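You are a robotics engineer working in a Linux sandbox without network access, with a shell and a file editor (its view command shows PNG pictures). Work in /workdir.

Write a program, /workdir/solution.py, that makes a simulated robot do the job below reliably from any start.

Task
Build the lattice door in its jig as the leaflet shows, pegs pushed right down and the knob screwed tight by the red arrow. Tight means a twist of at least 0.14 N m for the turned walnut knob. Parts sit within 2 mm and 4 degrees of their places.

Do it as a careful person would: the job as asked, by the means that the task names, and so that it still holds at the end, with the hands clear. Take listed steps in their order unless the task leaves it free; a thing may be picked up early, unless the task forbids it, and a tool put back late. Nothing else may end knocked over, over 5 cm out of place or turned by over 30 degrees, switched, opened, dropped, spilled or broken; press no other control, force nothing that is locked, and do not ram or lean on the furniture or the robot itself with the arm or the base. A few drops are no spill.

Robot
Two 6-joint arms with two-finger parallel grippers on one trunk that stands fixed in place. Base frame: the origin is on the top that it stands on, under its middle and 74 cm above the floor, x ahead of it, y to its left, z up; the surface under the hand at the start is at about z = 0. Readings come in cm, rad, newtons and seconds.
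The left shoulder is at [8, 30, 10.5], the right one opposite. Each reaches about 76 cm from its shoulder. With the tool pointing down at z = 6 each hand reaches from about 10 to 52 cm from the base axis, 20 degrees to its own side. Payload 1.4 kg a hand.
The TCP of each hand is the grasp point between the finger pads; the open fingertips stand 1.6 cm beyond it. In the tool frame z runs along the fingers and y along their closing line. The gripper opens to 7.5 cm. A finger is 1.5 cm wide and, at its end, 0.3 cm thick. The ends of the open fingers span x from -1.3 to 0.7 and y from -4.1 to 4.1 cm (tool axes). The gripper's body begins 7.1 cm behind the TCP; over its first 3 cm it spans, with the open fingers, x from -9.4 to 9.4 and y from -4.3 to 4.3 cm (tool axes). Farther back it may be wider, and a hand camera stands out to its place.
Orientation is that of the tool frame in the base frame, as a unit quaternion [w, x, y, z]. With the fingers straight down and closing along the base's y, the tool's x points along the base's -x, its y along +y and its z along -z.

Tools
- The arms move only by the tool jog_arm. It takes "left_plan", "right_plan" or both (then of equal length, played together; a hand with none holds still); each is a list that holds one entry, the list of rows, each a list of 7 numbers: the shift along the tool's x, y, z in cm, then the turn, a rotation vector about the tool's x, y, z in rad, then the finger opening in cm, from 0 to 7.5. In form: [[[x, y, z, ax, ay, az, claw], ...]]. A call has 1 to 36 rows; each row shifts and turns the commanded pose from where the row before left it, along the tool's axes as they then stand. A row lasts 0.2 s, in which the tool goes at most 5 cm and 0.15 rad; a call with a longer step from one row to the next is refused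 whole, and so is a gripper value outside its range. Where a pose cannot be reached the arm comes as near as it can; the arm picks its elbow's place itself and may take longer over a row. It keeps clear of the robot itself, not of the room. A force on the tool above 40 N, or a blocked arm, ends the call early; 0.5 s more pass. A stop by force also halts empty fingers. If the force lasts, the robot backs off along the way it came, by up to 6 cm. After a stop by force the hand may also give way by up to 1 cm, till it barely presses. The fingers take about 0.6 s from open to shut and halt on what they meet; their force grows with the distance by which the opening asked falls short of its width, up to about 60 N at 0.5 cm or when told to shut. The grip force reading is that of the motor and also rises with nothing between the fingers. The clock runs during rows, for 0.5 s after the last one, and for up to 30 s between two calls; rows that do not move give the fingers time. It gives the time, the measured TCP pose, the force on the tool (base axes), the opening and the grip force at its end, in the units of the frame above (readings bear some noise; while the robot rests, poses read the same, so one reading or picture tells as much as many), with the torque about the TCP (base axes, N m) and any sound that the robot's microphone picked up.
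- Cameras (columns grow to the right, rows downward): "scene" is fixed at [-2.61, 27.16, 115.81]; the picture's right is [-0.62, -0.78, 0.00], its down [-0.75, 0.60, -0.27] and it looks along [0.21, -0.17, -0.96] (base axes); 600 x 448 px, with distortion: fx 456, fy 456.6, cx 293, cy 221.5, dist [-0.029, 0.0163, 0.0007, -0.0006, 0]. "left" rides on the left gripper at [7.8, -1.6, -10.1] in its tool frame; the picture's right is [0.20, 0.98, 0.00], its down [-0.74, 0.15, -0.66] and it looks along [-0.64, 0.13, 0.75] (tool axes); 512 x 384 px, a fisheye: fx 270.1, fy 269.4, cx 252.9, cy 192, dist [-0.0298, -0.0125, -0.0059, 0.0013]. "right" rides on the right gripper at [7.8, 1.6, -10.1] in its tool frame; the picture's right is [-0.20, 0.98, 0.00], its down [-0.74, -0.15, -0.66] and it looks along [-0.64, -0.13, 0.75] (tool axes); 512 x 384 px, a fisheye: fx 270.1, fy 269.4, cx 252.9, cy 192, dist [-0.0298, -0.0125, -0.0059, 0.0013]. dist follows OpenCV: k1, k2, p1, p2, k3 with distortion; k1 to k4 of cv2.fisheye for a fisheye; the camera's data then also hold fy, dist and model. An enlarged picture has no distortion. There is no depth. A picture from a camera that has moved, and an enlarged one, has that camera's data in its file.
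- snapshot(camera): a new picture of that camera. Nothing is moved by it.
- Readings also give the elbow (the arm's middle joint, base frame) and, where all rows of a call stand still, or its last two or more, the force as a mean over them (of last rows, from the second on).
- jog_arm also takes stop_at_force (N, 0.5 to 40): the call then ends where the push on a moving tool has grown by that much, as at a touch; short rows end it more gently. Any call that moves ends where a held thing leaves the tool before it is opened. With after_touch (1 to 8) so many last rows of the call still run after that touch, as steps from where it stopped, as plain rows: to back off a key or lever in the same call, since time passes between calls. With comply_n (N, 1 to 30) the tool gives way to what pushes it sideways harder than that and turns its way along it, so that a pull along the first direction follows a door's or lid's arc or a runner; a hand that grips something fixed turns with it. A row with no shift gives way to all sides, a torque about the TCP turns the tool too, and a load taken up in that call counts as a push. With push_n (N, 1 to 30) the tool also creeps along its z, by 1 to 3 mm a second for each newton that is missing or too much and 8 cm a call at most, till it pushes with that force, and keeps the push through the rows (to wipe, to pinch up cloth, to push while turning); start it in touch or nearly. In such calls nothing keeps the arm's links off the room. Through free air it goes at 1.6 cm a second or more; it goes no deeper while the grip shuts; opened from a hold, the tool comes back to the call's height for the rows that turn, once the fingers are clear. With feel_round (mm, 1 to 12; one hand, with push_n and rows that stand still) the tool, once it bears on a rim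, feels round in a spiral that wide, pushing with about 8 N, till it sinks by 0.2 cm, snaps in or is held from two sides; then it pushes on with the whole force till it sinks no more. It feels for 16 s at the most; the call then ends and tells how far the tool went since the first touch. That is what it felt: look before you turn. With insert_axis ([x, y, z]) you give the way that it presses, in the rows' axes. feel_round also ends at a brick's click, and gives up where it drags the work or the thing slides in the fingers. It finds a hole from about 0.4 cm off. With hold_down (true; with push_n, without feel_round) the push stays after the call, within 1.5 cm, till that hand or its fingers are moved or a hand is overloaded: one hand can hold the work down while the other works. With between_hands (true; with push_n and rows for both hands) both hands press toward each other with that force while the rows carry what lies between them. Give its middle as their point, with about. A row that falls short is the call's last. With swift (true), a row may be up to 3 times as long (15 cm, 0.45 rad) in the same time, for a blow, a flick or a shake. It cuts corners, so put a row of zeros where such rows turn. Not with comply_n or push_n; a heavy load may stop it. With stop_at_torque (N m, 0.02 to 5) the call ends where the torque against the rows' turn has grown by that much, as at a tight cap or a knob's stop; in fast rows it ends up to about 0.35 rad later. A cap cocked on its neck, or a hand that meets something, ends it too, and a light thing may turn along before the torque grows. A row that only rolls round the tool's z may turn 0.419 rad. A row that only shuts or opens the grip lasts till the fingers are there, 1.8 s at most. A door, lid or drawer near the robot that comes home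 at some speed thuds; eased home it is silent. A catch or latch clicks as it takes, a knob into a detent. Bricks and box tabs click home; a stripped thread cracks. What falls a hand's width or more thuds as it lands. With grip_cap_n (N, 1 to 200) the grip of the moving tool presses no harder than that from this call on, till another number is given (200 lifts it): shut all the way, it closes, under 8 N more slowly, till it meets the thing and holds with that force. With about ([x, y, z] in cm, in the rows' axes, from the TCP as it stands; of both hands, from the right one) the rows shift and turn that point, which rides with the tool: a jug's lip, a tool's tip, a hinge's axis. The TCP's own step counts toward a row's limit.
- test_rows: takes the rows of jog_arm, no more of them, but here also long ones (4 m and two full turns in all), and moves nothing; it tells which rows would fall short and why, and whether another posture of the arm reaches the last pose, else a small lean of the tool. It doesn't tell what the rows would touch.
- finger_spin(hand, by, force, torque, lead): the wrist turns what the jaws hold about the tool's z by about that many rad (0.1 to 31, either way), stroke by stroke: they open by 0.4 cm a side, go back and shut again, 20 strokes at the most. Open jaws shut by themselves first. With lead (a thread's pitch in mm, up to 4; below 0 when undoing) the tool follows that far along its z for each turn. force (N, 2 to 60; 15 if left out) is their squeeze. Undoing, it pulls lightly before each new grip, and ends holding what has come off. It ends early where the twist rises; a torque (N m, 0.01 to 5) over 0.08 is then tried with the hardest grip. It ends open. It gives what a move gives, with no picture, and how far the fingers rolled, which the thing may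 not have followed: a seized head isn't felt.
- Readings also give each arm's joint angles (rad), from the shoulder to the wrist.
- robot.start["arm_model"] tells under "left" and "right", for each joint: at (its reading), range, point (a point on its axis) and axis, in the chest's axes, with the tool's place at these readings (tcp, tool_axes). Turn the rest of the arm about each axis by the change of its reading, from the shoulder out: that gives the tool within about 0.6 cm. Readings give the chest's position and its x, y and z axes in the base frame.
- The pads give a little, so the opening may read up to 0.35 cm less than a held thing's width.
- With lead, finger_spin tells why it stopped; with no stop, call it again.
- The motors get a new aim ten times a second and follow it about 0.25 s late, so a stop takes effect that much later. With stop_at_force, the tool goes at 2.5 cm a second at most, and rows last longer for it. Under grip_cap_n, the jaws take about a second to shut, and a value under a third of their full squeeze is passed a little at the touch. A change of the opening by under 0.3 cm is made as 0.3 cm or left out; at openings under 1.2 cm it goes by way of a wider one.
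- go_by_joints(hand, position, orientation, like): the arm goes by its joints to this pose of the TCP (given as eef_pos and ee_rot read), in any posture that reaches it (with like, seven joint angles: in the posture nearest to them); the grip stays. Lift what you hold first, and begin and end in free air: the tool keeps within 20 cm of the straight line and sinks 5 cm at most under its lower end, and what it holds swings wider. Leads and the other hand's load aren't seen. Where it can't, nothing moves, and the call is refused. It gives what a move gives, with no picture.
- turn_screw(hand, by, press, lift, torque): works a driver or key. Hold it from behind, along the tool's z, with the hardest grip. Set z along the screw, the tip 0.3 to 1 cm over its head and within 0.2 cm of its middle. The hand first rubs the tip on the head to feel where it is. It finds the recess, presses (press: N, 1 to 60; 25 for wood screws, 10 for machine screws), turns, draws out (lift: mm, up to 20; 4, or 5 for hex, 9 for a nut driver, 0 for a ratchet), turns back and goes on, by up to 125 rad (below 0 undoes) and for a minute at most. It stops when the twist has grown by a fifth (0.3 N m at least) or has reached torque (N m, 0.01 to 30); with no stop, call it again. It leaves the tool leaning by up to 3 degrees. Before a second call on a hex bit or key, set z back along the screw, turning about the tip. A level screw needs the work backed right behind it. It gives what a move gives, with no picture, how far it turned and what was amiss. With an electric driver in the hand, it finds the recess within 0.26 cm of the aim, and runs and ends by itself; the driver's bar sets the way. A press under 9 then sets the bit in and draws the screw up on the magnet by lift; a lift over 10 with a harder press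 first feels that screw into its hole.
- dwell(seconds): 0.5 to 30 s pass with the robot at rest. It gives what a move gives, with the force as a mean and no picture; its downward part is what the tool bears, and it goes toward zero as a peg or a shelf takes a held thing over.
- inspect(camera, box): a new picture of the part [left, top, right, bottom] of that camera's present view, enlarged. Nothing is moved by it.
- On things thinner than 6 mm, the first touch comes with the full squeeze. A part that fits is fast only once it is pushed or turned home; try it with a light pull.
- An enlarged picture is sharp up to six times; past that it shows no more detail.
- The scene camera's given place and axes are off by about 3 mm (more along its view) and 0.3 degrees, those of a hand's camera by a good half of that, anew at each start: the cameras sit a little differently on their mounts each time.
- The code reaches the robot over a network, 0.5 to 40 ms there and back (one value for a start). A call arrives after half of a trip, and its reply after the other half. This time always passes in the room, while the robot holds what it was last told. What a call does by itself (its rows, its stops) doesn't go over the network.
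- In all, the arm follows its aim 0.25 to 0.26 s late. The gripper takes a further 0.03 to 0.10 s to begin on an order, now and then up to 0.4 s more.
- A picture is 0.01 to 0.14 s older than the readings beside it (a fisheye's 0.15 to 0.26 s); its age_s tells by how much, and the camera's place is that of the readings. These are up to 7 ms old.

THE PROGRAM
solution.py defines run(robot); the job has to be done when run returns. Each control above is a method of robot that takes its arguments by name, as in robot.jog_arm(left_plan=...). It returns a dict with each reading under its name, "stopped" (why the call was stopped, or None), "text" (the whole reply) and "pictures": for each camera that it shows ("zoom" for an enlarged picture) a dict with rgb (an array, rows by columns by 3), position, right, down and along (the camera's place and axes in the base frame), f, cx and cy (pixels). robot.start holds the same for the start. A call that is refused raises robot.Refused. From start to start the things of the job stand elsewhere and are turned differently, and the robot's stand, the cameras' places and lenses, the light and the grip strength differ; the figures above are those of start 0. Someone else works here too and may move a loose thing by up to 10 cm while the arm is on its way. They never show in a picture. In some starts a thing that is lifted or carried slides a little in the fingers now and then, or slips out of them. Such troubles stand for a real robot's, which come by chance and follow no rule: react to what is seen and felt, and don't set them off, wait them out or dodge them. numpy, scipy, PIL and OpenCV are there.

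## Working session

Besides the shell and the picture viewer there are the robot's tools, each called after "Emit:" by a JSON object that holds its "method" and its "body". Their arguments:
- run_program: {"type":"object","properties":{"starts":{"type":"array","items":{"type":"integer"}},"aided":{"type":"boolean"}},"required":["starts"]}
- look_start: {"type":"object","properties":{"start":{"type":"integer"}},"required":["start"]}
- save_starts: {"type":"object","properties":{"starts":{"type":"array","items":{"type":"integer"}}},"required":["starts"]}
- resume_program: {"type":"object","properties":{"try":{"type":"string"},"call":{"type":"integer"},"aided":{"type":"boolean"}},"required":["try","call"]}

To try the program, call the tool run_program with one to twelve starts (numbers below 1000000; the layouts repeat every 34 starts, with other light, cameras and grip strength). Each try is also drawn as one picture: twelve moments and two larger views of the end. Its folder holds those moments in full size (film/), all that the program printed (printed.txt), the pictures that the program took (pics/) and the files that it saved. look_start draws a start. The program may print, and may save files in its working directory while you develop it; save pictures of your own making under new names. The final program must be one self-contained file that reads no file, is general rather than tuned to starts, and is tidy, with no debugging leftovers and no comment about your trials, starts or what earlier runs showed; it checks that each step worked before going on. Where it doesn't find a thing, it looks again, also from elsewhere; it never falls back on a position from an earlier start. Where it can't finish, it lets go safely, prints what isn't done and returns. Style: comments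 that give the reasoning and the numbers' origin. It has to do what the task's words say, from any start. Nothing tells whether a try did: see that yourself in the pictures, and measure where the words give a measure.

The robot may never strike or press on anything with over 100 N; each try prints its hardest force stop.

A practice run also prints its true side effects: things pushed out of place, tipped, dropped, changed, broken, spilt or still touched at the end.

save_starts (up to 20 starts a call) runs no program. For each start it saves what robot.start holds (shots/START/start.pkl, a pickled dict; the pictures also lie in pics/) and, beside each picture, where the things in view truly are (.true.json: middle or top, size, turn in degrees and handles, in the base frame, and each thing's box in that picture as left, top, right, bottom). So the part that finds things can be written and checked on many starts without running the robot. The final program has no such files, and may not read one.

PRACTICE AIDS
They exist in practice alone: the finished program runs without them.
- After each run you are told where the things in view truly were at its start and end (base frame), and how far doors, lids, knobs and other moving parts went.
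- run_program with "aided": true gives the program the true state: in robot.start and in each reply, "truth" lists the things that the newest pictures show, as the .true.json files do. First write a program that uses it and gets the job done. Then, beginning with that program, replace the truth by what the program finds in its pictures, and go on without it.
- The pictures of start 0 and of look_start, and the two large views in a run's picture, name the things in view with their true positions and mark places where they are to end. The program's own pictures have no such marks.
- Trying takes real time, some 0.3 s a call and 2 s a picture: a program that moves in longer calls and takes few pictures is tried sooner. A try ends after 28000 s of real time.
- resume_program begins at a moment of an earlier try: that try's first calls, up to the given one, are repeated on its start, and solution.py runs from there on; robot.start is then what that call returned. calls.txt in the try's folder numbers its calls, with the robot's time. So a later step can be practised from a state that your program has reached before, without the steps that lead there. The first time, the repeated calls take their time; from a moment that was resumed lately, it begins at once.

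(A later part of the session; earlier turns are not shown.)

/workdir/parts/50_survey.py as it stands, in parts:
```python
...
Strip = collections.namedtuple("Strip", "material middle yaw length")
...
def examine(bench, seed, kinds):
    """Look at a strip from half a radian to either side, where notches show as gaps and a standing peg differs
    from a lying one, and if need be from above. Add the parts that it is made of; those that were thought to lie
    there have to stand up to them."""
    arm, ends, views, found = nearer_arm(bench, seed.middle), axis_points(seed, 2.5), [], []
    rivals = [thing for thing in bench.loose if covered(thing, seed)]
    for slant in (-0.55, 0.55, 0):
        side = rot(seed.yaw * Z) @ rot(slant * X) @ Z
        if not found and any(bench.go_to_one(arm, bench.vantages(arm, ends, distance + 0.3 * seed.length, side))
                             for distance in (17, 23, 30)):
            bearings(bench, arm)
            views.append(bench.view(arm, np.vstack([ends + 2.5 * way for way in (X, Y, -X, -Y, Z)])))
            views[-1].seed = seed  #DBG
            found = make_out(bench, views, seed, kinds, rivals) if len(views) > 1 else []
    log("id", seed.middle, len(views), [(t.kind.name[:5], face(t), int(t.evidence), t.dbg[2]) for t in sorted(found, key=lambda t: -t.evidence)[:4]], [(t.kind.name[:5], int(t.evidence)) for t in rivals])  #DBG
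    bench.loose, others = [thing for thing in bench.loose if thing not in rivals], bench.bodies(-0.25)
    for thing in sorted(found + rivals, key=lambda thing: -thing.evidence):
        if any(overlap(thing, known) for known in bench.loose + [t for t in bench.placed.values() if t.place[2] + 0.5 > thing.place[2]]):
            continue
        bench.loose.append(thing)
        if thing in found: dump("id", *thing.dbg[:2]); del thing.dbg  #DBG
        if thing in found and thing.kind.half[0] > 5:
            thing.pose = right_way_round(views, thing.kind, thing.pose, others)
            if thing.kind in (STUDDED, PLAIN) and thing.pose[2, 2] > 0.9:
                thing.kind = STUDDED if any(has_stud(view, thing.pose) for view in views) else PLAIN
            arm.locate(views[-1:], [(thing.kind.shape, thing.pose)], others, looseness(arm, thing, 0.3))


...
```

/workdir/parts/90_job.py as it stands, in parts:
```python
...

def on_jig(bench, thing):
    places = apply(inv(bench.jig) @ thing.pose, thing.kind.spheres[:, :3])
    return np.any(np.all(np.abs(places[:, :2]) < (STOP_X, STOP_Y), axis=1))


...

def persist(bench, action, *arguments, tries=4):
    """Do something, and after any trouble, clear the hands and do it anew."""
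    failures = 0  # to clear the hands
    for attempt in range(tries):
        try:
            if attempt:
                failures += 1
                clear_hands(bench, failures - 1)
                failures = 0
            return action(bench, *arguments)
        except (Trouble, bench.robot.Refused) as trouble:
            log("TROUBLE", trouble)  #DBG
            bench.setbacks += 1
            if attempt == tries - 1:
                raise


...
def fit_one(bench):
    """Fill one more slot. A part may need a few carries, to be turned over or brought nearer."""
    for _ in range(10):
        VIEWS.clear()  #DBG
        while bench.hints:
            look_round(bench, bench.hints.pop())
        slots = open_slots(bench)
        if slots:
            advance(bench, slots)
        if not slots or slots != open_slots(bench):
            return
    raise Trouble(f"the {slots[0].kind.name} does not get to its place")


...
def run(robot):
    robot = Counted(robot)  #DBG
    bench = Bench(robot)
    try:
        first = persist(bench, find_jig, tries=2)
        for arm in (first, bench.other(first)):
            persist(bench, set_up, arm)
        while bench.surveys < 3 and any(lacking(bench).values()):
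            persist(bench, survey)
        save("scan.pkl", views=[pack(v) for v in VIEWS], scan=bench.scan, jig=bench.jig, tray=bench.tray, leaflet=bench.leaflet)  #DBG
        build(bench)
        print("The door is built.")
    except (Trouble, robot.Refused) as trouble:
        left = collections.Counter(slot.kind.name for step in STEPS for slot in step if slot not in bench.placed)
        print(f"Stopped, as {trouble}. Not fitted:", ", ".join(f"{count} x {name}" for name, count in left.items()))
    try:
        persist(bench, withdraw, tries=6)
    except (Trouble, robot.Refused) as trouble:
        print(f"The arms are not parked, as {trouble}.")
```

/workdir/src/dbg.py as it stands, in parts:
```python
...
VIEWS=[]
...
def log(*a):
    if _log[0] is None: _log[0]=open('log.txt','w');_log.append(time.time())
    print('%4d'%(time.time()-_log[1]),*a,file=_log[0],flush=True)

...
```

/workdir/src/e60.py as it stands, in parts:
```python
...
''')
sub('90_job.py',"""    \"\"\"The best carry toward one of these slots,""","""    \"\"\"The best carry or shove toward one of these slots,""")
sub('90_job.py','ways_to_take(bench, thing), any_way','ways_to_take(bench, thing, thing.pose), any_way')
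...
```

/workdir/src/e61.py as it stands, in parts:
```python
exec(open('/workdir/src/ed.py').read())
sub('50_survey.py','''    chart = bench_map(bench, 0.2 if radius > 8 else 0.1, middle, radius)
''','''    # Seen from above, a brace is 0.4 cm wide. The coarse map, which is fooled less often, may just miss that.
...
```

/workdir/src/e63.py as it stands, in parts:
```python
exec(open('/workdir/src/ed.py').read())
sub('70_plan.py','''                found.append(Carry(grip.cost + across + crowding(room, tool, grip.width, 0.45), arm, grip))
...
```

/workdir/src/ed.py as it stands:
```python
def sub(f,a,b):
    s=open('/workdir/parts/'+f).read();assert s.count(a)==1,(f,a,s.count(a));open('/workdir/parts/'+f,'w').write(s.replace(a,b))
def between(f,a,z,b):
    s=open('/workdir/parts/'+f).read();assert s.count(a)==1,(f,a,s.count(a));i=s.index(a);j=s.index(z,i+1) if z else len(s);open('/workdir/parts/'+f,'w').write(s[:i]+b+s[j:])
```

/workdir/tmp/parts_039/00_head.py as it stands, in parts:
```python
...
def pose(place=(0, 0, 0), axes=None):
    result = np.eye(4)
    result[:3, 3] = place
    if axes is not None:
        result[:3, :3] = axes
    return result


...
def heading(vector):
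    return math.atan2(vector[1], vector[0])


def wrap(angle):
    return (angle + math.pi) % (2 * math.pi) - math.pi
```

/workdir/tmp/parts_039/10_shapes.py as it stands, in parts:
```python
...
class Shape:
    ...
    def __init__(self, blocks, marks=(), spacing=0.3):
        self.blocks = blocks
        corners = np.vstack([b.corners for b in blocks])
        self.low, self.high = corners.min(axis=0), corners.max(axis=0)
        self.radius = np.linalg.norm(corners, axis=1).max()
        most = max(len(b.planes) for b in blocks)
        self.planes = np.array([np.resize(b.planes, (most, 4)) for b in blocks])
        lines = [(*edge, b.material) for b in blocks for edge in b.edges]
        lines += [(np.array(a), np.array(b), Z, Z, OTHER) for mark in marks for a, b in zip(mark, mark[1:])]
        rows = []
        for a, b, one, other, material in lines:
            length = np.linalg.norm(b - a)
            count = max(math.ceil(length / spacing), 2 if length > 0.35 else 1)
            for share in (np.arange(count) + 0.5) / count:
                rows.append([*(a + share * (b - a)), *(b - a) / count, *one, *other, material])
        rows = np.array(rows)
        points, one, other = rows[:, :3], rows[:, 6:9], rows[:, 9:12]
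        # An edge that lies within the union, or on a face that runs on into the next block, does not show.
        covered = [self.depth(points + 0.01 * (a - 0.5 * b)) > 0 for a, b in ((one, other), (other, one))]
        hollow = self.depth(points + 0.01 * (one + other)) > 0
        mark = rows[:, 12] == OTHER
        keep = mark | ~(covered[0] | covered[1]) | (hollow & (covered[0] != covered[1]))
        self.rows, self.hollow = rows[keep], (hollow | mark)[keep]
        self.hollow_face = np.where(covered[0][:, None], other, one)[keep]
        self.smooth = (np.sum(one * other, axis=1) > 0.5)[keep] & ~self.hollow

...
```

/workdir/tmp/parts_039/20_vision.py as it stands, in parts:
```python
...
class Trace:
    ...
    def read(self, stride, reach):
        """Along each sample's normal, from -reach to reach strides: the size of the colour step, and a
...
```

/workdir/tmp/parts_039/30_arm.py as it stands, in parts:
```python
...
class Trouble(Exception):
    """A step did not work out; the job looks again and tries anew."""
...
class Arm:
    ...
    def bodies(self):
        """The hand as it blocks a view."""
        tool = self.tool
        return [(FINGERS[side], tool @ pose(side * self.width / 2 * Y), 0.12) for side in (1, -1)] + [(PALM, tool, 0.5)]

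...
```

Emit:
{"method": "run_program", "body": {"starts": [32,5,9,66], "aided": true}}

```text
start 32: the program ran to its end; ended at 321 s after 286 calls; force stops 0; side effects: none; picture: runs/041_start32/film.png
truly, at the start (base frame, cm): studded cherry stile middle [32.8, 37.0, 1.2], turned 2.0 degrees; cherry door rail middle [34.8, 49.6, 0.8], turned -170.0 degrees; plain cherry stile middle [25.8, 42.6, 0.8], turned -2.0 degrees; cherry door rail middle [10.8, 52.1, 0.8], turned -159.0 degrees; long lattice bar middle [11.0, 5.2, 0.6], turned -93.0 degrees; long lattice bar middle [33.5, -5.5, 1.5], turned 0.0 degrees; short lattice bar middle [33.5, -8.5, 1.5], turned 0.0 degrees; short lattice bar middle [57.0, -13.0, 0.6], turned 130.0 degrees; short lattice bar middle [24.4, -16.2, 1.5], turned -178.0 degrees; pointed walnut brace middle [51.6, 1.0, 0.6], turned -79.0 degrees; walnut peg middle [34.8, -36.7, 1.4], turned 121.0 degrees; pointed walnut brace middle [38.2, 1.5, 0.6], turned 176.0 degrees; walnut peg middle [33.6, -22.4, 2.3], turned -173.0 degrees; pointed walnut brace middle [51.3, -35.8, 0.6], turned -131.0 degrees; walnut peg middle [47.5, -20.9, 1.4], turned 145.0 degrees; pointed walnut brace middle [24.7, -24.5, 1.5], turned -94.0 degrees
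truly, at the end (base frame, cm): studded cherry stile middle [32.8, 37.0, 1.2], turned 2.0 degrees; cherry door rail middle [34.8, 49.6, 0.8], turned -170.0 degrees; plain cherry stile middle [25.8, 42.6, 0.8], turned -2.0 degrees; cherry door rail middle [10.8, 52.1, 0.8], turned -159.0 degrees; long lattice bar middle [11.0, 5.2, 0.6], turned -93.0 degrees; long lattice bar middle [33.5, -5.5, 1.5], turned 0.0 degrees; short lattice bar middle [33.5, -8.5, 1.5], turned 0.0 degrees; short lattice bar middle [57.0, -13.0, 0.6], turned 130.0 degrees; short lattice bar middle [24.4, -16.2, 1.5], turned -178.0 degrees; pointed walnut brace middle [52.2, 1.0, 0.6], turned -84.0 degrees; walnut peg middle [34.8, -36.7, 1.4], turned 121.0 degrees; pointed walnut brace middle [18.9, -0.6, 0.6], turned 21.0 degrees; walnut peg middle [33.6, -22.4, 2.3], turned -173.0 degrees; pointed walnut brace middle [51.3, -35.8, 0.6], turned -131.0 degrees; walnut peg middle [47.5, -20.9, 1.4], turned 145.0 degrees; pointed walnut brace middle [24.7, -24.5, 1.5], turned -94.0 degrees

start 5: the program ran to its end; ended at 274 s after 352 calls; force stops 0; side effects: none; picture: runs/041_start5/film.png
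truly, at the start (base frame, cm): studded cherry stile middle [35.3, 43.3, 1.2], turned 0.0 degrees; cherry door rail middle [35.9, 53.4, 0.8], turned 2.0 degrees; plain cherry stile middle [34.5, 47.5, 0.8], turned 0.0 degrees; cherry door rail middle [19.0, 62.4, 0.8], turned -6.0 degrees; long lattice bar middle [16.8, 26.3, 0.6], turned 88.0 degrees; long lattice bar middle [33.5, -0.5, 1.5], turned 0.0 degrees; short lattice bar middle [47.6, -26.0, 0.6], turned 4.0 degrees; short lattice bar middle [33.5, -6.5, 1.5], turned 0.0 degrees; short lattice bar middle [48.7, 5.2, 0.6], turned -97.0 degrees; pointed walnut brace middle [32.7, 6.2, 0.6], turned 178.0 degrees; walnut peg middle [32.5, -21.5, 2.3], turned -90.0 degrees; pointed walnut brace middle [47.2, -20.3, 0.2], turned -125.0 degrees; walnut peg middle [35.0, -16.1, 2.3], turned 127.0 degrees; pointed walnut brace middle [13.8, -13.0, 0.6], turned 131.0 degrees; walnut peg middle [34.0, -29.7, 1.4], turned -47.0 degrees; pointed walnut brace middle [24.4, -31.6, 0.6], turned 13.0 degrees
truly, at the end (base frame, cm): studded cherry stile middle [35.3, 43.3, 1.2], turned 0.0 degrees; cherry door rail middle [35.9, 53.4, 0.8], turned 2.0 degrees; plain cherry stile middle [34.5, 47.5, 0.8], turned 0.0 degrees; cherry door rail middle [19.0, 62.4, 0.8], turned -6.0 degrees; long lattice bar middle [16.8, 26.3, 0.6], turned 88.0 degrees; long lattice bar middle [33.5, -0.5, 1.5], turned 0.0 degrees; short lattice bar middle [47.6, -26.0, 0.6], turned 4.0 degrees; short lattice bar middle [33.5, -6.5, 1.5], turned 0.0 degrees; short lattice bar middle [48.7, 5.2, 0.6], turned -97.0 degrees; pointed walnut brace middle [18.7, 0.6, 0.6], turned 48.0 degrees; walnut peg middle [32.5, -21.5, 2.3], turned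 -90.0 degrees; pointed walnut brace middle [47.2, -20.3, 0.2], turned -125.0 degrees; walnut peg middle [35.0, -16.1, 2.3], turned 127.0 degrees; pointed walnut brace middle [13.8, -13.0, 0.6], turned 131.0 degrees; walnut peg middle [34.0, -29.7, 1.4], turned -47.0 degrees; pointed walnut brace middle [24.4, -31.6, 0.6], turned 13.0 degrees

start 9: the program ran to its end; ended at 482 s after 507 calls; force stops 0; side effects: none; picture: runs/041_start9/film.png
truly, at the start (base frame, cm): studded cherry stile middle [20.5, -0.5, 1.2], turned -3.0 degrees; cherry door rail middle [33.5, 9.1, 0.8], turned 150.0 degrees; plain cherry stile middle [35.1, 30.9, 0.8], turned 180.0 degrees; cherry door rail middle [37.3, 21.9, 0.8], turned -7.0 degrees; long lattice bar middle [22.9, -33.9, 0.6], turned -179.0 degrees; long lattice bar middle [33.5, -40.5, 1.5], turned 0.0 degrees; short lattice bar middle [57.3, -45.3, 0.6], turned -129.0 degrees; short lattice bar middle [33.5, -46.5, 1.5], turned 0.0 degrees; short lattice bar middle [33.5, -49.5, 1.5], turned 0.0 degrees; pointed walnut brace middle [57.5, -65.0, 0.6], turned 30.0 degrees; walnut peg middle [36.0, -71.6, 1.4], turned 146.0 degrees; pointed walnut brace middle [25.8, -67.3, 0.6], turned -174.0 degrees; walnut peg middle [34.7, -64.4, 0.4], turned 180.0 degrees; pointed walnut brace middle [14.4, -40.9, 0.6], turned -18.0 degrees; walnut peg middle [38.4, -59.7, 2.3], turned 49.0 degrees; pointed walnut brace middle [17.1, -47.1, 0.6], turned -121.0 degrees
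truly, at the end (base frame, cm): studded cherry stile middle [20.5, -0.5, 1.2], turned -3.0 degrees; cherry door rail middle [33.5, 9.1, 0.8], turned 150.0 degrees; plain cherry stile middle [35.1, 30.9, 0.8], turned 180.0 degrees; cherry door rail middle [37.3, 21.9, 0.8], turned -7.0 degrees; long lattice bar middle [22.1, 7.9, 0.6], turned -21.0 degrees; long lattice bar middle [33.5, -40.5, 1.5], turned 0.0 degrees; short lattice bar middle [57.3, -45.3, 0.6], turned -129.0 degrees; short lattice bar middle [33.5, -46.5, 1.5], turned 0.0 degrees; short lattice bar middle [33.5, -49.5, 1.5], turned 0.0 degrees; pointed walnut brace middle [57.5, -65.0, 0.6], turned 30.0 degrees; walnut peg middle [36.0, -71.6, 1.4], turned 146.0 degrees; pointed walnut brace middle [25.8, -67.3, 0.6], turned -174.0 degrees; walnut peg middle [34.7, -64.4, 0.4], turned 180.0 degrees; pointed walnut brace middle [14.4, -40.9, 0.6], turned -18.0 degrees; walnut peg middle [38.4, -59.7, 2.3], turned 49.0 degrees; pointed walnut brace middle [17.1, -47.1, 0.6], turned -121.0 degrees

start 66: the program ran to its end; ended at 339 s after 310 calls; force stops 0; side effects: none; picture: runs/041_start66/film.png
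truly, at the start (base frame, cm): studded cherry stile middle [32.8, 37.0, 1.2], turned 2.0 degrees; cherry door rail middle [34.8, 49.6, 0.8], turned -170.0 degrees; plain cherry stile middle [25.8, 42.6, 0.8], turned -2.0 degrees; cherry door rail middle [10.8, 52.1, 0.8], turned -159.0 degrees; long lattice bar middle [11.0, 5.2, 0.6], turned -93.0 degrees; long lattice bar middle [33.5, -5.5, 1.5], turned 0.0 degrees; short lattice bar middle [33.5, -8.5, 1.5], turned 0.0 degrees; short lattice bar middle [57.0, -13.0, 0.6], turned 130.0 degrees; short lattice bar middle [24.4, -16.2, 1.5], turned -178.0 degrees; pointed walnut brace middle [51.6, 1.0, 0.6], turned -79.0 degrees; walnut peg middle [34.8, -36.7, 1.4], turned 121.0 degrees; pointed walnut brace middle [38.2, 1.5, 0.6], turned 176.0 degrees; walnut peg middle [33.6, -22.4, 2.3], turned -173.0 degrees; pointed walnut brace middle [51.3, -35.8, 0.6], turned -131.0 degrees; walnut peg middle [47.5, -20.9, 1.4], turned 145.0 degrees; pointed walnut brace middle [24.7, -24.5, 1.5], turned -94.0 degrees
truly, at the end (base frame, cm): studded cherry stile middle [32.8, 37.0, 1.2], turned 2.0 degrees; cherry door rail middle [34.8, 49.6, 0.8], turned -170.0 degrees; plain cherry stile middle [25.8, 42.6, 0.8], turned -2.0 degrees; cherry door rail middle [10.8, 52.1, 0.8], turned -159.0 degrees; long lattice bar middle [11.0, 5.2, 0.6], turned -93.0 degrees; long lattice bar middle [33.5, -5.5, 1.5], turned 0.0 degrees; short lattice bar middle [33.5, -8.5, 1.5], turned 0.0 degrees; short lattice bar middle [57.0, -13.0, 0.6], turned 130.0 degrees; short lattice bar middle [24.4, -16.2, 1.5], turned -178.0 degrees; pointed walnut brace middle [51.6, 1.0, 0.6], turned -79.0 degrees; walnut peg middle [34.8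, -36.7, 1.4], turned 121.0 degrees; pointed walnut brace middle [38.7, -32.9, 0.6], turned 178.0 degrees; walnut peg middle [33.6, -22.4, 2.3], turned -173.0 degrees; pointed walnut brace middle [51.3, -35.8, 0.6], turned -131.0 degrees; walnut peg middle [47.5, -20.9, 1.4], turned 145.0 degrees; pointed walnut brace middle [24.7, -24.5, 1.5], turned -94.0 degrees
```

```bash
cd /workdir; for s in 32 5 9 66; do echo == $s; grep -v "cal \|bearings\|round\|spot\|mount\| id \|sight\|hold" runs/041_start$s/log.txt | cut -c1-150 | awk '/WEDGE|NOW/{p=1} p' | head -42; done
```

```text
== 32
  66 WEDGE left
  70   shove [ 0.01  -0.111  0.11 ] [0.5, -0.4, 1.9]
  70   shove [-0.044 -0.781  0.177] [0.8, -2.6, 1.9]
  70   shove [-0.058 -0.929  0.137] [-1.6, -1.1, 1.1]
 106 [0, 0, 0, 3, 1, 2, 0, 0] lon+z(35,-6,1.5) bra+z(52,1,0.6) lon+z(12,4,0.6) lon-z(32,-9,1.5) sho+z(58,-13,0.6) bra+z(39,1,0.6)
 106 NOW brace +z [  4.209 -15.356   0.6  ] 2 take 5.2
 114 SHOVE brace left cost 4.4 [[34.5, 0.5, 1.9], [34.4, 1.2, 1.9], [46.2, 1.6, 1.9]] [-0.034  0.999 -0.   ]
 119   shove [-0.041 -0.729  0.032] [0.3, -1.8, 0.2]
 119   shove [-0.292 -0.155 -0.064] [-1.5, 0.8, -0.2]
 119   shove [-0.391 -0.142 -0.063] [-1.4, 0.3, 0.5]
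 120   shove [-0.324 -0.145 -0.071] [-1.6, 0.8, -0.7]
 120   shove [-0.245 -0.139 -0.093] [-1.0, 0.9, -0.1]
 121   shove [-0.36  -0.178 -0.104] [-1.2, 1.4, -0.7]
 121   shove [-0.39  -0.145 -0.075] [-1.3, 0.3, -0.5]
 122   shove [-0.201 -0.138 -0.058] [-2.0, 1.0, -0.6]
 122   shove [-0.15  -0.133 -0.104] [-1.6, 1.3, -0.9]
 122   shove [-0.147 -0.139 -0.136] [-3.0, 1.2, -0.6]
 123   shove [-0.251 -0.139 -0.134] [-1.6, 0.6, 0.7]
 123   shove [-0.239 -0.161 -0.116] [-2.4, 0.6, -0.3]
 124   shove [-0.15  -0.175 -0.093] [2.5, -3.5, 0.7]
 150 [0, 0, 0, 3, 1, 2, 0, 0] lon+z(12,4,0.6) lon-z(32,-9,1.5) sho+z(58,-13,0.6) lon+z(35,-6,1.5) bra+z(53,1,0.6) bra+z(50,2,0.6)
 151 NOW brace +z [ 14.773 -15.565   0.6  ] 178 take 1.5
 152 CARRY (np.float64(2.250000000000001), 'left', 2.0)
 156   grasp miss [ 0.05   0.038 -0.053 -0.052  0.186  0.049] sag [-0.086 -0.28  -0.179] 0.0
 156   width 0.3 0.4 59.3
 163   set down [ 0.019 -0.155  0.306 -0.117  0.169  0.064]
 164 GOT IT
== 5
  62 WEDGE right
  67   shove [ 0.025 -0.009  0.057] [-0.6, -2.4, 0.6]
  67   shove [-0.092 -0.19   0.077] [-1.5, -0.8, 1.0]
  67   shove [-0.104 -0.57   0.063] [-1.5, -3.3, -0.3]
  84 [0, 0, 0, 1, 2, 1, 0, 0] lon+z(31,0,1.5) sho+z(47,5,0.6) bra+z(31,8,0.6) sho-z(16,26,0.6)
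  84 NOW brace +z [ -1.226 -15.371   0.6  ] 177 take 4.9
  95 SHOVE brace left cost 4.2 [[35.4, 6.7, 1.9], [35.4, 7.4, 1.9], [21.6, 8.0, 1.9]] [ 0.049  0.999 -0.   ]
 100   shove [-0.117 -0.475 -0.143] [0.5, -1.2, 0.4]
 100   shove [ 0.554 -0.342 -0.167] [2.3, -0.9, 1.0]
 100   shove [ 0.738 -0.378 -0.16 ] [2.2, -1.1, 0.6]
 101   shove [ 0.744 -0.353 -0.154] [1.4, -1.3, 0.3]
 101   shove [ 0.771 -0.389 -0.116] [3.7, -2.0, 0.4]
 102   shove [ 0.705 -0.391 -0.138] [1.7, -1.5, 0.4]
 102   shove [ 0.704 -0.398 -0.118] [1.2, -1.3, -0.4]
 102   shove [ 0.756 -0.396 -0.099] [1.8, -0.7, 0.2]
 105   shove [ 0.76  -0.399 -0.087] [3.7, -1.8, 0.7]
 106   shove [ 0.786 -0.444 -0.062] [1.4, -0.1, 1.2]
 106   shove [ 0.849 -0.448 -0.081] [1.4, -0.6, -0.3]
 106   shove [ 0.816 -0.47  -0.047] [3.7, -2.4, 1.1]
 107   shove [ 0.79  -0.452 -0.065] [1.4, -0.1, 1.3]
 107   shove [ 0.855 -0.441 -0.028] [1.9, -0.2, 0.9]
 108   shove [ 1.008 -0.492 -0.042] [2.0, -0.6, 2.1]
 124 [0, 0, 0, 1, 2, 1, 0, 0] lon+z(31,0,1.5) sho+z(47,5,0.6) sho-z(16,26,0.6) bra+z(19,8,0.6)
 138 NOW brace +z [-13.027 -15.385   0.6  ] 180 take 0.4
 140 CARRY (np.float64(1.9200000000000008), 'right', 2.0)
 145   grasp miss [-0.071 -0.004 -0.025 -0.083  0.03  -0.351] sag [ 0.046 -0.054 -0.28 ] 0.0
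 146   width 0.31 0.4 50.5
 153   set down [ 0.015 -0.019 -0.06  -0.185  0.049  0.045]
 153 GOT IT
== 9
  55 WEDGE right
  60   shove [ 0.069 -0.087 -0.031] [1.2, 0.4, 0.9]
  60   shove [ 0.144 -0.192 -0.032] [0.9, -0.3, -0.3]
  61   shove [ 0.162 -0.749 -0.025] [0.5, -2.1, 0.2]
  95 [0, 0, 0, 2, 2, 2, 0, 0] lon+z(33,-41,1.5) bra+z(13,-41,0.6) lon+z(22,-34,0.6) sho+z(32,-47,1.5) sho+z(32,-50,1.5) bra+z(16,-47,0.6)
  97 NOW long bar +z [-11.066 -15.498   0.6  ] 179 take 2.9
 108 SHOVE long bar right cost 3.4 [[33.6, -34.6, 1.9], [33.6, -33.9, 1.9], [27.8, -33.8, 1.9]] [ 0.019  1.    -0.   ]
 113   shove [-0.02  -0.198 -0.136] [0.3, -1.2, 0.2]
 113   shove [ 0.75  -0.243 -0.159] [1.9, 0.0, 0.8]
 114   shove [ 0.658 -0.249 -0.166] [1.1, 0.0, -0.3]
 114   shove [ 0.682 -0.253 -0.185] [1.0, -0.5, 0.1]
 115   shove [ 0.627 -0.253 -0.172] [1.6, -1.0, -0.3]
 115   shove [ 0.767 -0.271 -0.12 ] [1.9, -0.2, 0.3]
 115   shove [ 1.57  -0.433  0.179] [2.7, 0.4, 0.7]
 131 [0, 0, 0, 2, 2, 2, 0, 0] lon+z(33,-41,1.5) bra+z(13,-41,0.6) sho+z(32,-47,1.5) sho+z(32,-50,1.5) bra+z(16,-47,0.6) lon+z(19,-34,0.6)
 132 NOW long bar +z [-14.23  -15.682   0.6  ] -1 take 1.8
 132 CARRY (np.float64(2.105), 'right', 2.0)
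 138   grasp miss [ 0.003  0.017  0.039 -0.037 -0.031  0.122] sag [-0.121  0.256 -0.056] 0.0
 138   width 0.43 0.5 58.1
 146   set down [-0.077 -0.004  1.565  0.861  0.787 -0.415]
 146 TROUBLE something lies under the long bar
 155   set down [-0.431 -0.022  1.179 -0.424  2.321  0.132]
 155 TROUBLE something lies under the long bar
 163   SHORT right [ 1.486  0.432  1.801  1.272  0.17  -0.424] : row 2 (row 2: the arm would meet the robot's body; short by 0.4 cm and 0.0 rad)
 163   set down [ 0.053  0.063  1.499  0.453  0.246 -0.041]
 163 TROUBLE something lies under the long bar
 167   SYNC right True [-0.772  0.022  1.798 -0.533 -0.252  0.093]
 171   set down [-0.045 -0.     0.053 -0.224  0.141 -0.022]
 178   RRT right 13 3 1
 182   RRT right 10 1 1
 241 [1, 0, 2, 2, 2, 2, 0, 0] lon+z(33,-41,1.5) bra+z(13,-41,0.6) sho+z(32,-47,1.5) sho+z(32,-50,1.5) bra+z(16,-47,0.6) stu+z(20,-1,0.8) rai+z(33,9,0.
 257 [1, 0, 2, 2, 2, 2, 0, 0] lon+z(33,-41,1.5) bra+z(13,-41,0.6) sho+z(32,-47,1.5) sho+z(32,-50,1.5) bra+z(16,-47,0.6) stu+z(20,-1,0.8) rai+z(33,9,0.
 274 [1, 0, 2, 2, 2, 2, 0, 0] lon+z(33,-41,1.5) bra+z(13,-41,0.6) sho+z(32,-47,1.5) sho+z(32,-50,1.5) bra+z(16,-47,0.6) stu+z(20,-1,0.8) rai+z(33,9,0.
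 277 [1, 0, 2, 2, 2, 2, 0, 0] lon+z(33,-41,1.5) bra+z(13,-41,0.6) sho+z(32,-47,1.5) sho+z(32,-50,1.5) bra+z(16,-47,0.6) stu+z(20,-1,0.8) rai+z(33,9,0.
 277 lost
== 66
  65 WEDGE left
  69   shove [ 0.025 -0.024  0.13 ] [-1.5, 1.6, 0.1]
  69   shove [ 0.086 -0.68   0.192] [0.3, -1.9, 1.1]
  70   shove [ 0.065 -0.965  0.2  ] [0.8, -3.3, 1.9]
 116 [0, 0, 0, 3, 1, 2, 0, 0] lon+z(35,-6,1.5) bra+z(53,1,0.6) lon+z(12,4,0.6) lon-z(32,-9,1.5) sho+z(58,-13,0.6) bra+z(39,2,0.6)
 116 NOW brace +z [  4.233 -15.201   0.6  ] 2 take 99.0
 124 SHOVE brace left cost 3.8 [[34.9, 0.7, 1.9], [34.9, 1.4, 1.9], [44.7, 1.8, 1.9]] [-0.035  0.999 -0.   ]
 128   shove [-0.016 -0.532 -0.002] [3.3, -4.8, 2.6]
 128   shove [-0.624 -0.311 -0.077] [-2.3, -0.6, 0.9]
 128   shove [-0.806 -0.324 -0.06 ] [-1.9, -0.3, 0.4]
 129   shove [-0.849 -0.331 -0.064] [-2.4, 0.6, 0.1]
 129   shove [-0.809 -0.312 -0.068] [-2.1, 0.1, -0.6]
 129   shove [-0.621 -0.308 -0.088] [-2.2, 0.0, -0.4]
 130   shove [-0.629 -0.286 -0.083] [-1.2, 0.2, 0.0]
 130   shove [-0.303 -0.279 -0.078] [-3.6, 1.2, 0.5]
 130   shove [-0.55  -0.303 -0.109] [-3.0, 0.3, -0.4]
 131   shove [-0.481 -0.282 -0.104] [-2.0, 1.2, -0.4]
 131   shove [-0.366 -0.31  -0.065] [0.9, -1.7, -0.1]
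 155 [0, 0, 0, 3, 1, 2, 0, 0] bra+z(53,1,0.6) lon+z(12,4,0.6) lon-z(32,-9,1.5) sho+z(58,-13,0.6) lon+z(35,-6,1.5) bra+z(48,2,0.6)
 155 NOW brace +z [ 12.818 -15.332   0.6  ] 2 take 1.6
 157 CARRY (np.float64(2.2800000000000007), 'right', 2.0)
 162   grasp miss [ 0.016  0.044  0.066  0.006 -0.109  0.094] sag [-0.096 -0.026 -0.032] 0.0
 162   width 0.3 0.4 59.0
 167   set down [ 0.134 -0.047 -0.179 -0.182 -0.117  0.148]
 168 GOT IT
```

```bash
cd /workdir; for s in 32 66; do echo == $s; grep " id " runs/041_start$s/log.txt | cut -c1-330 ; done
```

```text
== 32
  49 id [34.544 -6.188  1.5  ] 2 [('long ', '+z', 912, (577, 350, 0.2, 0.2)), ('long ', '+z', 903, (358, 564, 0.2, 0.2)), ('long ', '-z', 844, (326, 520, 0.1, 0.1)), ('long ', '-z', 815, (535, 312, 0.2, 0.1))] []
  55 id [39.191  1.224  0.6  ] 2 [('brace', '+z', 611, (476, 160, 0.2, 0.1)), ('brace', '+z', 573, (162, 474, 0.4, 0.1)), ('brace', '+y', 77, (47, 38, 0.4, 0.4))] []
  60 id [52.393  0.788  0.6  ] 2 [('brace', '+z', 905, (621, 304, 0.2, 0.1)), ('brace', '+z', 889, (299, 614, 0.2, 0.1))] []
  65 id [11.721  3.953  0.6  ] 2 [('long ', '+z', 1849, (920, 987, 0.2, 0.2)), ('long ', '+z', 1844, (992, 911, 0.2, 0.2)), ('long ', '-z', 1646, (821, 893, 0.2, 0.1)), ('long ', '-z', 1624, (892, 808, 0.3, 0.2))] []
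  82 id [38.229 -9.125  1.5  ] 2 [('long ', '+z', 793, (660, 166, 0.2, 0.2)), ('short', '-z', 790, (669, 151, 0.2, 0.1)), ('long ', '-z', 736, (369, 373, 0.1, 0.1)), ('short', '+z', 718, (369, 354, 0.1, 0.1))] []
  87 id [55.337 -9.242  0.6  ] 2 [('short', '+z', 1909, (1127, 814, 0.2, 0.3)), ('long ', '-z', 1885, (1109, 813, 0.2, 0.3)), ('short', '+z', 1849, (825, 1124, 0.3, 0.1)), ('long ', '-z', 1817, (812, 1109, 0.3, 0.2))] []
  97 id [39.13   1.346  0.6  ] 3 [('brace', '+z', 798, (330, 469, 0.0, 0.1)), ('brace', '+z', 791, (470, 326, 0.1, 0.1)), ('brace', '+y', 275, (227, 59, 0.2, 0.7)), ('brace', '+y', 138, (62, 167, 0.2, 1.5))] []
 106 id [30.652  1.405  1.2  ] 3 [] []
 135 id [ 45.965 -10.263   0.967] 3 [] [('long ', 912)]
 144 id [49.23   1.585  0.6  ] 2 [('brace', '+z', 947, (381, 599, 0.2, 0.1)), ('brace', '+z', 943, (382, 596, 0.2, 0.2)), ('brace', '+z', 936, (597, 376, 0.2, 0.2)), ('brace', '+z', 858, (449, 442, 0.2, 0.1))] [('brace', 905)]
 150 id [22.138  4.506  0.953] 3 [] []
== 66
  48 id [34.674 -6.149  1.5  ] 2 [('long ', '+z', 872, (331, 551, 0.1, 0.2)), ('long ', '-z', 823, (549, 283, 0.1, 0.1)), ('long ', '+z', 664, (345, 326, 0.1, 0.2)), ('long ', '-z', 652, (295, 370, 0.2, 0.1))] []
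  54 id [39.311  1.315  0.626] 2 [('brace', '+z', 472, (431, 87, 0.4, 0.1)), ('brace', '+z', 468, (91, 428, 0.4, 0.1))] []
  59 id [52.575  0.98   0.6  ] 2 [('brace', '+z', 791, (572, 244, 0.2, 0.2)), ('brace', '+z', 787, (245, 568, 0.2, 0.2))] []
  65 id [11.813  4.017  0.6  ] 2 [('long ', '+z', 1659, (883, 880, 0.3, 0.2)), ('long ', '+z', 1648, (870, 881, 0.3, 0.2)), ('long ', '-z', 1488, (779, 794, 0.3, 0.3)), ('long ', '-z', 1453, (798, 780, 0.3, 0.2))] []
  80 id [38.21  -9.094  1.5  ] 2 [('long ', '+z', 783, (657, 153, 0.2, 0.2)), ('short', '-z', 768, (653, 148, 0.2, 0.2)), ('long ', '-z', 649, (302, 351, 0.1, 0.1)), ('short', '+z', 647, (303, 347, 0.1, 0.1))] []
  86 id [55.49  -9.175  0.6  ] 2 [('short', '+z', 1857, (1099, 780, 0.1, 0.3)), ('long ', '-z', 1829, (1076, 778, 0.1, 0.3)), ('short', '+z', 1792, (791, 1110, 0.3, 0.2)), ('long ', '-z', 1764, (780, 1093, 0.3, 0.2))] []
  94 id [45.19   1.98   1.177] 3 [] []
 104 id [39.239  1.545  0.796] 3 [('brace', '+z', 755, (491, 271, 0.1, 0.1)), ('brace', '+z', 741, (264, 479, 0.1, 0.1)), ('brace', '+y', 210, (245, 16, 0.3, 1.1)), ('brace', '+y', 112, (16, 125, 0.1, 1.2))] []
 110 id [30.209  1.412  1.2  ] 3 [] []
 116 id [41.557 13.366  1.996] 3 [] []
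 142 id [ 46.082 -10.027   1.048] 3 [] [('long ', 872)]
 149 id [47.837  1.805  0.6  ] 2 [('brace', '+z', 493, (278, 235, 0.2, 0.0)), ('brace', '+z', 486, (235, 267, 0.2, 0.1))] []
 155 id [22.174  9.166  1.116] 3 [] []
```

```bash
cd /workdir; cat > src/e64.py <<'E'
exec(open('/workdir/src/ed.py').read())
sub('50_survey.py','''    bench.loose, others = [thing for thing in bench.loose if thing not in rivals], bench.bodies(-0.25)
''','''    best = max(found, key=lambda thing: thing.evidence, default=None)
    if best and 2 * best.kind.half[0] > seed.length + 4:  # both ends have to be in view to tell bars apart
        return examine(bench, Strip(seed.material, best.place, heading(best.pose[:3, 0]), 2 * best.kind.half[0]), kinds)
    bench.loose, others = [thing for thing in bench.loose if thing not in rivals], bench.bodies(-0.25)
''')
E
python3 src/e64.py; grep -n "TROUBLE\|SHORT\|STOP\|OBJ\|CARRY knob\|SYNC" runs/039_start23/log.txt | tail -22 | cut -c1-220; cat src/names.py
```

```text
506:1242   STOP left stopped in row 7 (left hand): the held thing left the tool; the commanded pose is now the measured one
507:1242 TROUBLE the left arm was stopped: stopped in row 7 (left hand): the held thing left the tool; the commanded pose is now the measured one
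508:1245   SYNC left True [-0.036 -0.098  0.015  0.019  0.025 -0.033]
521:1299   SYNC right False [0.156 0.039 0.157 0.252 1.086 0.188]
782:1730 CARRY knob right cost 1.5 +z [ 14.113 -29.815   1.25 ] [13.031  1.967  1.25 ]  spare 2.0  
784:1732   SHORT right [ 0.282 -0.596  2.46   1.224 -0.026 -0.779] : row 1 (row 1: the arm would meet the robot's body; short by 0.4 cm and 0.0 rad)
786:1733   SHORT right [ 0.286 -0.596  2.46   1.225 -0.026 -0.78 ] : row 1 (row 1: the arm would meet the robot's body; short by 0.6 cm and 0.0 rad)
787:1733   SHORT right [ 0.286 -0.596  2.46   1.225 -0.026 -0.78 ] : row 1 (row 1: the arm would meet the robot's body; short by 0.5 cm and 0.0 rad)
789:1733 TROUBLE the fingers met something beside the knob
791:1735   SYNC right True [-0.018  0.119  0.197 -0.057 -0.337  0.178]
814:1786 TROUBLE no knob was to be had
815:1790 CARRY knob right cost 2.2 +z [ 14.368 -29.546   1.25 ] [13.031  1.967  1.25 ]  spare 2.0  
817:1793   SHORT right [ 0.563 -0.439  2.457  1.222  0.109 -0.703] : row 2 (row 2: the arm would meet the robot's body; short by 0.3 cm and 0.0 rad)
819:1794   SHORT right [ 0.563 -0.44   2.458  1.222  0.109 -0.703] : row 1 (row 1: the arm would meet the robot's body; short by 0.5 cm and 0.0 rad)
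820:1794   SHORT right [ 0.562 -0.44   2.458  1.222  0.109 -0.704] : row 1 (row 1: the arm would meet the robot's body; short by 0.5 cm and 0.0 rad)
822:1794 TROUBLE the fingers met something beside the knob
824:1796   SYNC right True [-0.071  0.216  0.252 -0.463 -0.096 -0.078]
851:1848 TROUBLE no knob was to be had
852:1852 CARRY knob right cost 3.1 +z [ 14.324 -29.537   1.25 ] [13.031  1.967  1.25 ]  spare 2.0  
860:1867 CARRY knob left cost 1.7 +z [13.095  2.029  1.25 ] [12.948 -1.032  1.25 ]  spare 2.0  
868:1878 CARRY knob left cost 0.0 +z [13.051 -1.057  1.25 ] None  spare 2.0  
927:2024   SYNC left False [ 0.494 -0.113 -0.317 -0.362  0.332 -0.982]
import ast,builtins,symtable,sys
src=open('/workdir/solution.py').read()
top=symtable.symtable(src,'s','exec')
glob={s.get_name() for s in top.get_symbols() if s.is_assigned() or s.is_imported() or s.is_namespace()}
used=set()
def walk(t):
    for s in t.get_symbols():
        if s.is_referenced(): used.add(s.get_name())
        if s.is_global() and s.is_referenced() and s.get_name() not in glob and not hasattr(builtins,s.get_name()): print('undefined',s.get_name(),'in',t.get_name())
    for c in t.get_children(): walk(c)
walk(top)
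print('unused globals',glob-used)
tree=ast.parse(src)
attrs={n.attr for n in ast.walk(tree) if isinstance(n,ast.Attribute) and isinstance(n.ctx,ast.Load)}
stored={n.attr for n in ast.walk(tree) if isinstance(n,ast.Attribute) and isinstance(n.ctx,ast.Store)}
meths={f.name for c in ast.walk(tree) if isinstance(c,ast.ClassDef) for f in c.body if isinstance(f,ast.FunctionDef)}
print('unused attrs',stored-attrs,'unused methods',meths-attrs)
for f in ast.walk(tree):
    if isinstance(f,ast.FunctionDef):
        st={n.id for n in ast.walk(f) if isinstance(n,ast.Name) and isinstance(n.ctx,ast.Store)}|{a.arg for a in f.args.args}
        ld={n.id for n in ast.walk(f) if isinstance(n,ast.Name) and isinstance(n.ctx,ast.Load)}
        if st-ld-{'_','self'}: print('unused in',f.name,st-ld)
print('lines',len(src.splitlines()),'long',sum(len(l)>120 for l in src.splitlines()),max(map(len,src.splitlines())))
```

```bash
cd /workdir; cat > src/e65.py <<'E'
exec(open('/workdir/src/ed.py').read())
between('00_head.py','def wrap(angle):',None,'')
sub('10_shapes.py','''        self.radius = np.linalg.norm(corners, axis=1).max()
''','')
sub('90_job.py','''def persist(bench, action, *arguments, tries=4):
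    """Do something, and after any trouble, clear the hands and do it anew."""
''','''def persist(bench, action, *arguments, tries=4):
    """Do something, and after any trouble, be it a refused call or sums that a bad picture has thrown out, clear
    the hands and do it anew."""
''')
sub('90_job.py','''        except (Trouble, bench.robot.Refused) as trouble:
            log("TROUBLE", trouble)  #DBG
''','''        except Exception:
            log("TROUBLE", sys.exc_info()[1], *(["BUG", __import__("traceback").format_exc()] if sys.exc_info()[0] is not Trouble else []))  #DBG
''')
sub('90_job.py','''    except (Trouble, robot.Refused) as trouble:
        left =''','''    except Exception as trouble:
        left =''')
sub('90_job.py','''    except (Trouble, robot.Refused) as trouble:
        print(f"The arms''','''    except Exception as trouble:
        print(f"The arms''')
sub('90_job.py','''        VIEWS.clear()  #DBG
''','''        VIEWS.clear()  #DBG
        if max(arm.reply["time_s"] for arm in bench.arms) > PATIENCE:
            raise Trouble("it all takes far too long")
''')
sub('90_job.py','''def on_jig(bench, thing):''','''PATIENCE = 5400  # seconds; the 17 parts take about two minutes each


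def on_jig(bench, thing):''')
E
python3 src/e65.py; python3 build.py final; python3 src/names.py; awk 'length>120{print FILENAME":"FNR": "$0}' parts/*.py | grep -v '#DBG'
```

```text
unused globals {'finger_shape', 'MAT'}
unused attrs {'body'} unused methods {'__init__'}
unused in bearings {'fit'}
unused in seated {'angle'}
unused in align {'before'}
lines 2680 long 41 146
parts/15_things.py:115:         self.grips = sorted(self.round_grips() if self.round else self.long_grips(faces, flips), key=lambda grip: grip.cost)
parts/15_things.py:125:         return turned(face * math.pi / 2 * X), width, height, max(0.2 - height, height - 1.05) if height > 0.3 else 0.03 - height
parts/15_things.py:129:         for face, flip, share, lean in itertools.product(faces, flips, np.linspace(-0.7, 0.7, 13 if self.half[0] > 5 else 7), LEANS):
parts/30_arm.py:8: STIFFNESS = np.array([80, 80, 80, 10, 10, 10])  # N m for each rad that a joint is kept from its aim, as the readings show
parts/30_arm.py:323:         ways = np.vstack([(axis - apply(tool, [(0, 0, 0), (-4.4, 0, -10)])) * [1, 1, 0] for axis in (self.base, -2 * X)])
parts/30_arm.py:371:         picture = self.robot.inspect(camera=self.name, box=[float(left), row, float(right), row + 2])["pictures"]["zoom"]
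parts/40_bench.py:184:                 cost = 2 * math.acos(min(1.0, -side @ axes @ sight)) + 0.12 * np.abs(q - arm.q).sum() + framing(arm, tool, points)
parts/50_survey.py:43:             merit = np.where(shares.min(axis=0) > 0.35, means[0] - (means[1:].max(axis=0) + means[1:].mean(axis=0)) / 2, -1)
parts/50_survey.py:68:     found = [(*Map(np.eye(4), eye - 55, eye + 55, 0.6, 1.4 + z).find_plate([view], (6.9, 9.4), -1), z) for z in (0, 2.5, 5, -2.5)]
parts/50_survey.py:102:     choices = [c for _, where in landmarks for distance in (21, 27, 35) for c in bench.vantages(arm, where[:3, 3], distance)]
parts/50_survey.py:212:     pale, _ = chart.blend(views, lambda view, rgb, _: view.palette.shares(rgb)[:, [WHITE, MAPLE]].sum(axis=1, keepdims=True))
parts/50_survey.py:287:     rest = max(kind.rests, key=lambda r: (r[2, 2] * where[2, 2] + (frame @ r)[0, 2] * where[0, 2] + (frame @ r)[1, 2] * where[1, 2])
parts/50_survey.py:345:         fitted = match([view], [(kind.shape, where)], where, [0.15, 0.15, 0.15, 0.02, 0.01, 0.01], others).motion @ where
parts/50_survey.py:390:     for material, mask, width, least in ((CHERRY, broad > 0, 2.8, 8), (MAPLE, maple > 0.5, 0.8, 1.5), (WALNUT, slim, 0.9, 0.27)):
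parts/50_survey.py:436:         if any(overlap(thing, known) for known in bench.loose + [t for t in bench.placed.values() if t.place[2] + 0.5 > thing.place[2]]):
parts/50_survey.py:452:                   [doubt, doubt, *([0.15, 0.1, 0.03] if slanted else [0.03, 0.004, 0.004]), doubt / max(thing.kind.half[0], 2)])
parts/50_survey.py:464:             for (evidence, where, kind), other in itertools.product(sorted(tried, key=lambda entry: -entry[0])[:4], views):
parts/50_survey.py:467:                     rest, afloat = seated(ground, kind, blend(where, second, 0.5), (view.camera + other.camera)[:3, 3] / 2)
parts/60_handling.py:29:         ahead = points[(points[:, 0] > min(-2.5, points[:, 0].max() - 3)) & (points[:, 0] < max(far, points[:, 0].min() + 4))]
parts/60_handling.py:50:     fits = [match(views, [(kind.shape, start)], start, [0.1, 0.02, 0.02, 0.005, 0.002, 0.002], others) for start in starts]
parts/60_handling.py:146:     if not (measure_hold(bench, arm, doubt=1 + 2 * bool(grip.after)) or measure_hold(bench, arm, doubt=3) or kind is PEG):
parts/60_handling.py:211:     taker.swing(bench.route(taker, inverse(taker.base, taker.aim_for(raised(tool, HOVER))), bench.room(taker)), grip.width + SPARES[0])
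parts/70_plan.py:147:             ends = (next((c for c in carries if stance(c.arm, rooms[c.arm], kind, where, c.grip.after or c.grip, SPARES[0])
parts/70_plan.py:195:             last = relay and by_way_of_mat(bench, thing, rest, [Carry(0, bench.other(carry.arm), relay[1])], onward, effort)
parts/70_plan.py:210:     for thing in sorted(filter(takes.get, things), key=lambda thing: takes[thing][0].cost + 3 * slot.kind.turns_left(thing.pose)):
parts/80_fitting.py:24:         others = [(JIG, bench.jig, -0.03)] + [(t.kind.shape, t.pose, -0.01) for t in bench.placed.values() if t is not thing]
parts/80_fitting.py:42:     choices = [c for distance in (19, 25, 32) for side in slants for c in bench.vantages(arm, points, distance, side)[:4]]
parts/80_fitting.py:46:     if not any(bench.go_to_one(arm, bench.vantages(arm, corners, distance + 3 * abs(turn))) for distance in (25, 30, 35)):
parts/80_fitting.py:54:     fit = match(aslant + views, [(kind.shape, where)], where, [0.08, 0.08, 0.2, 0.03, tilt, tilt / 2], bench.bodies(-0.02))
parts/80_fitting.py:92:                 cost = distance / 25 - 3 * min(abs(sight @ abeam), 0.65) - sight[2] + 3 * hidden + framing(other, tool, points)
parts/80_fitting.py:103:     fit = arm.locate([view, bench.view(arm, apply(bench.jig, JIG.rows[:, :3]))], door(bench), [(kind.shape, where, 0.15)])
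parts/80_fitting.py:137:         return self.where @ pose(self.corner + self.signs * (along, across, height), axes) @ pose(-self.corner) @ inv(self.arm.hold)
parts/80_fitting.py:140:         return apply(self.arm.hold, self.corner * [spot, 1, 1]), self.where[:3, :3] @ (self.signs * (forth, aside, -down))
parts/80_fitting.py:193:         guide.go((1, dict(spot=-1, down=1.5)), (3, dict(swerve=0.15)), (6, dict(swerve=-0.15)), (3, dict(swerve=0, spot=0)))
parts/80_fitting.py:196:     guide.go((2, dict(forth=0, aside=lead.bias, down=3)), (3, dict(height=min(guide.state["height"], max(guide.height() - 0.3, 0)))))
parts/80_fitting.py:208:         guide.go((1, dict(height=max(height - 0.2, 0))), *[(3, dict(forth=a, aside=b)) for a, b in (*pushes, (0, lead.bias))])
parts/85_knob.py:99:             twists = (turn_about(arm, here, hold, pair, 1) - np.median(free or 0.05) for pair in zip(angles, angles[1:]))
parts/90_job.py:12:     """The best carry or shove toward one of these slots, with its part and its slot. What lies on the jig is in the way,
parts/90_job.py:17:         carry = by_way_of_mat(bench, thing, thing.kind.rest_of(thing.pose), ways_to_take(bench, thing, thing.pose), any_way(bench, thing.kind), 4)
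parts/90_job.py:24:         shoves = [(way, thing) for thing in some * (least > 5.5) for way in ways_to_shove(bench, thing) if way.cost < least]
parts/90_job.py:41:         if thing.kind is slots[0].kind is KNOB and gap(thing.pose, slot_pose(bench, slots[0]))[0] < 1.1 and thing.pose[2, 2] > 0.95:
```

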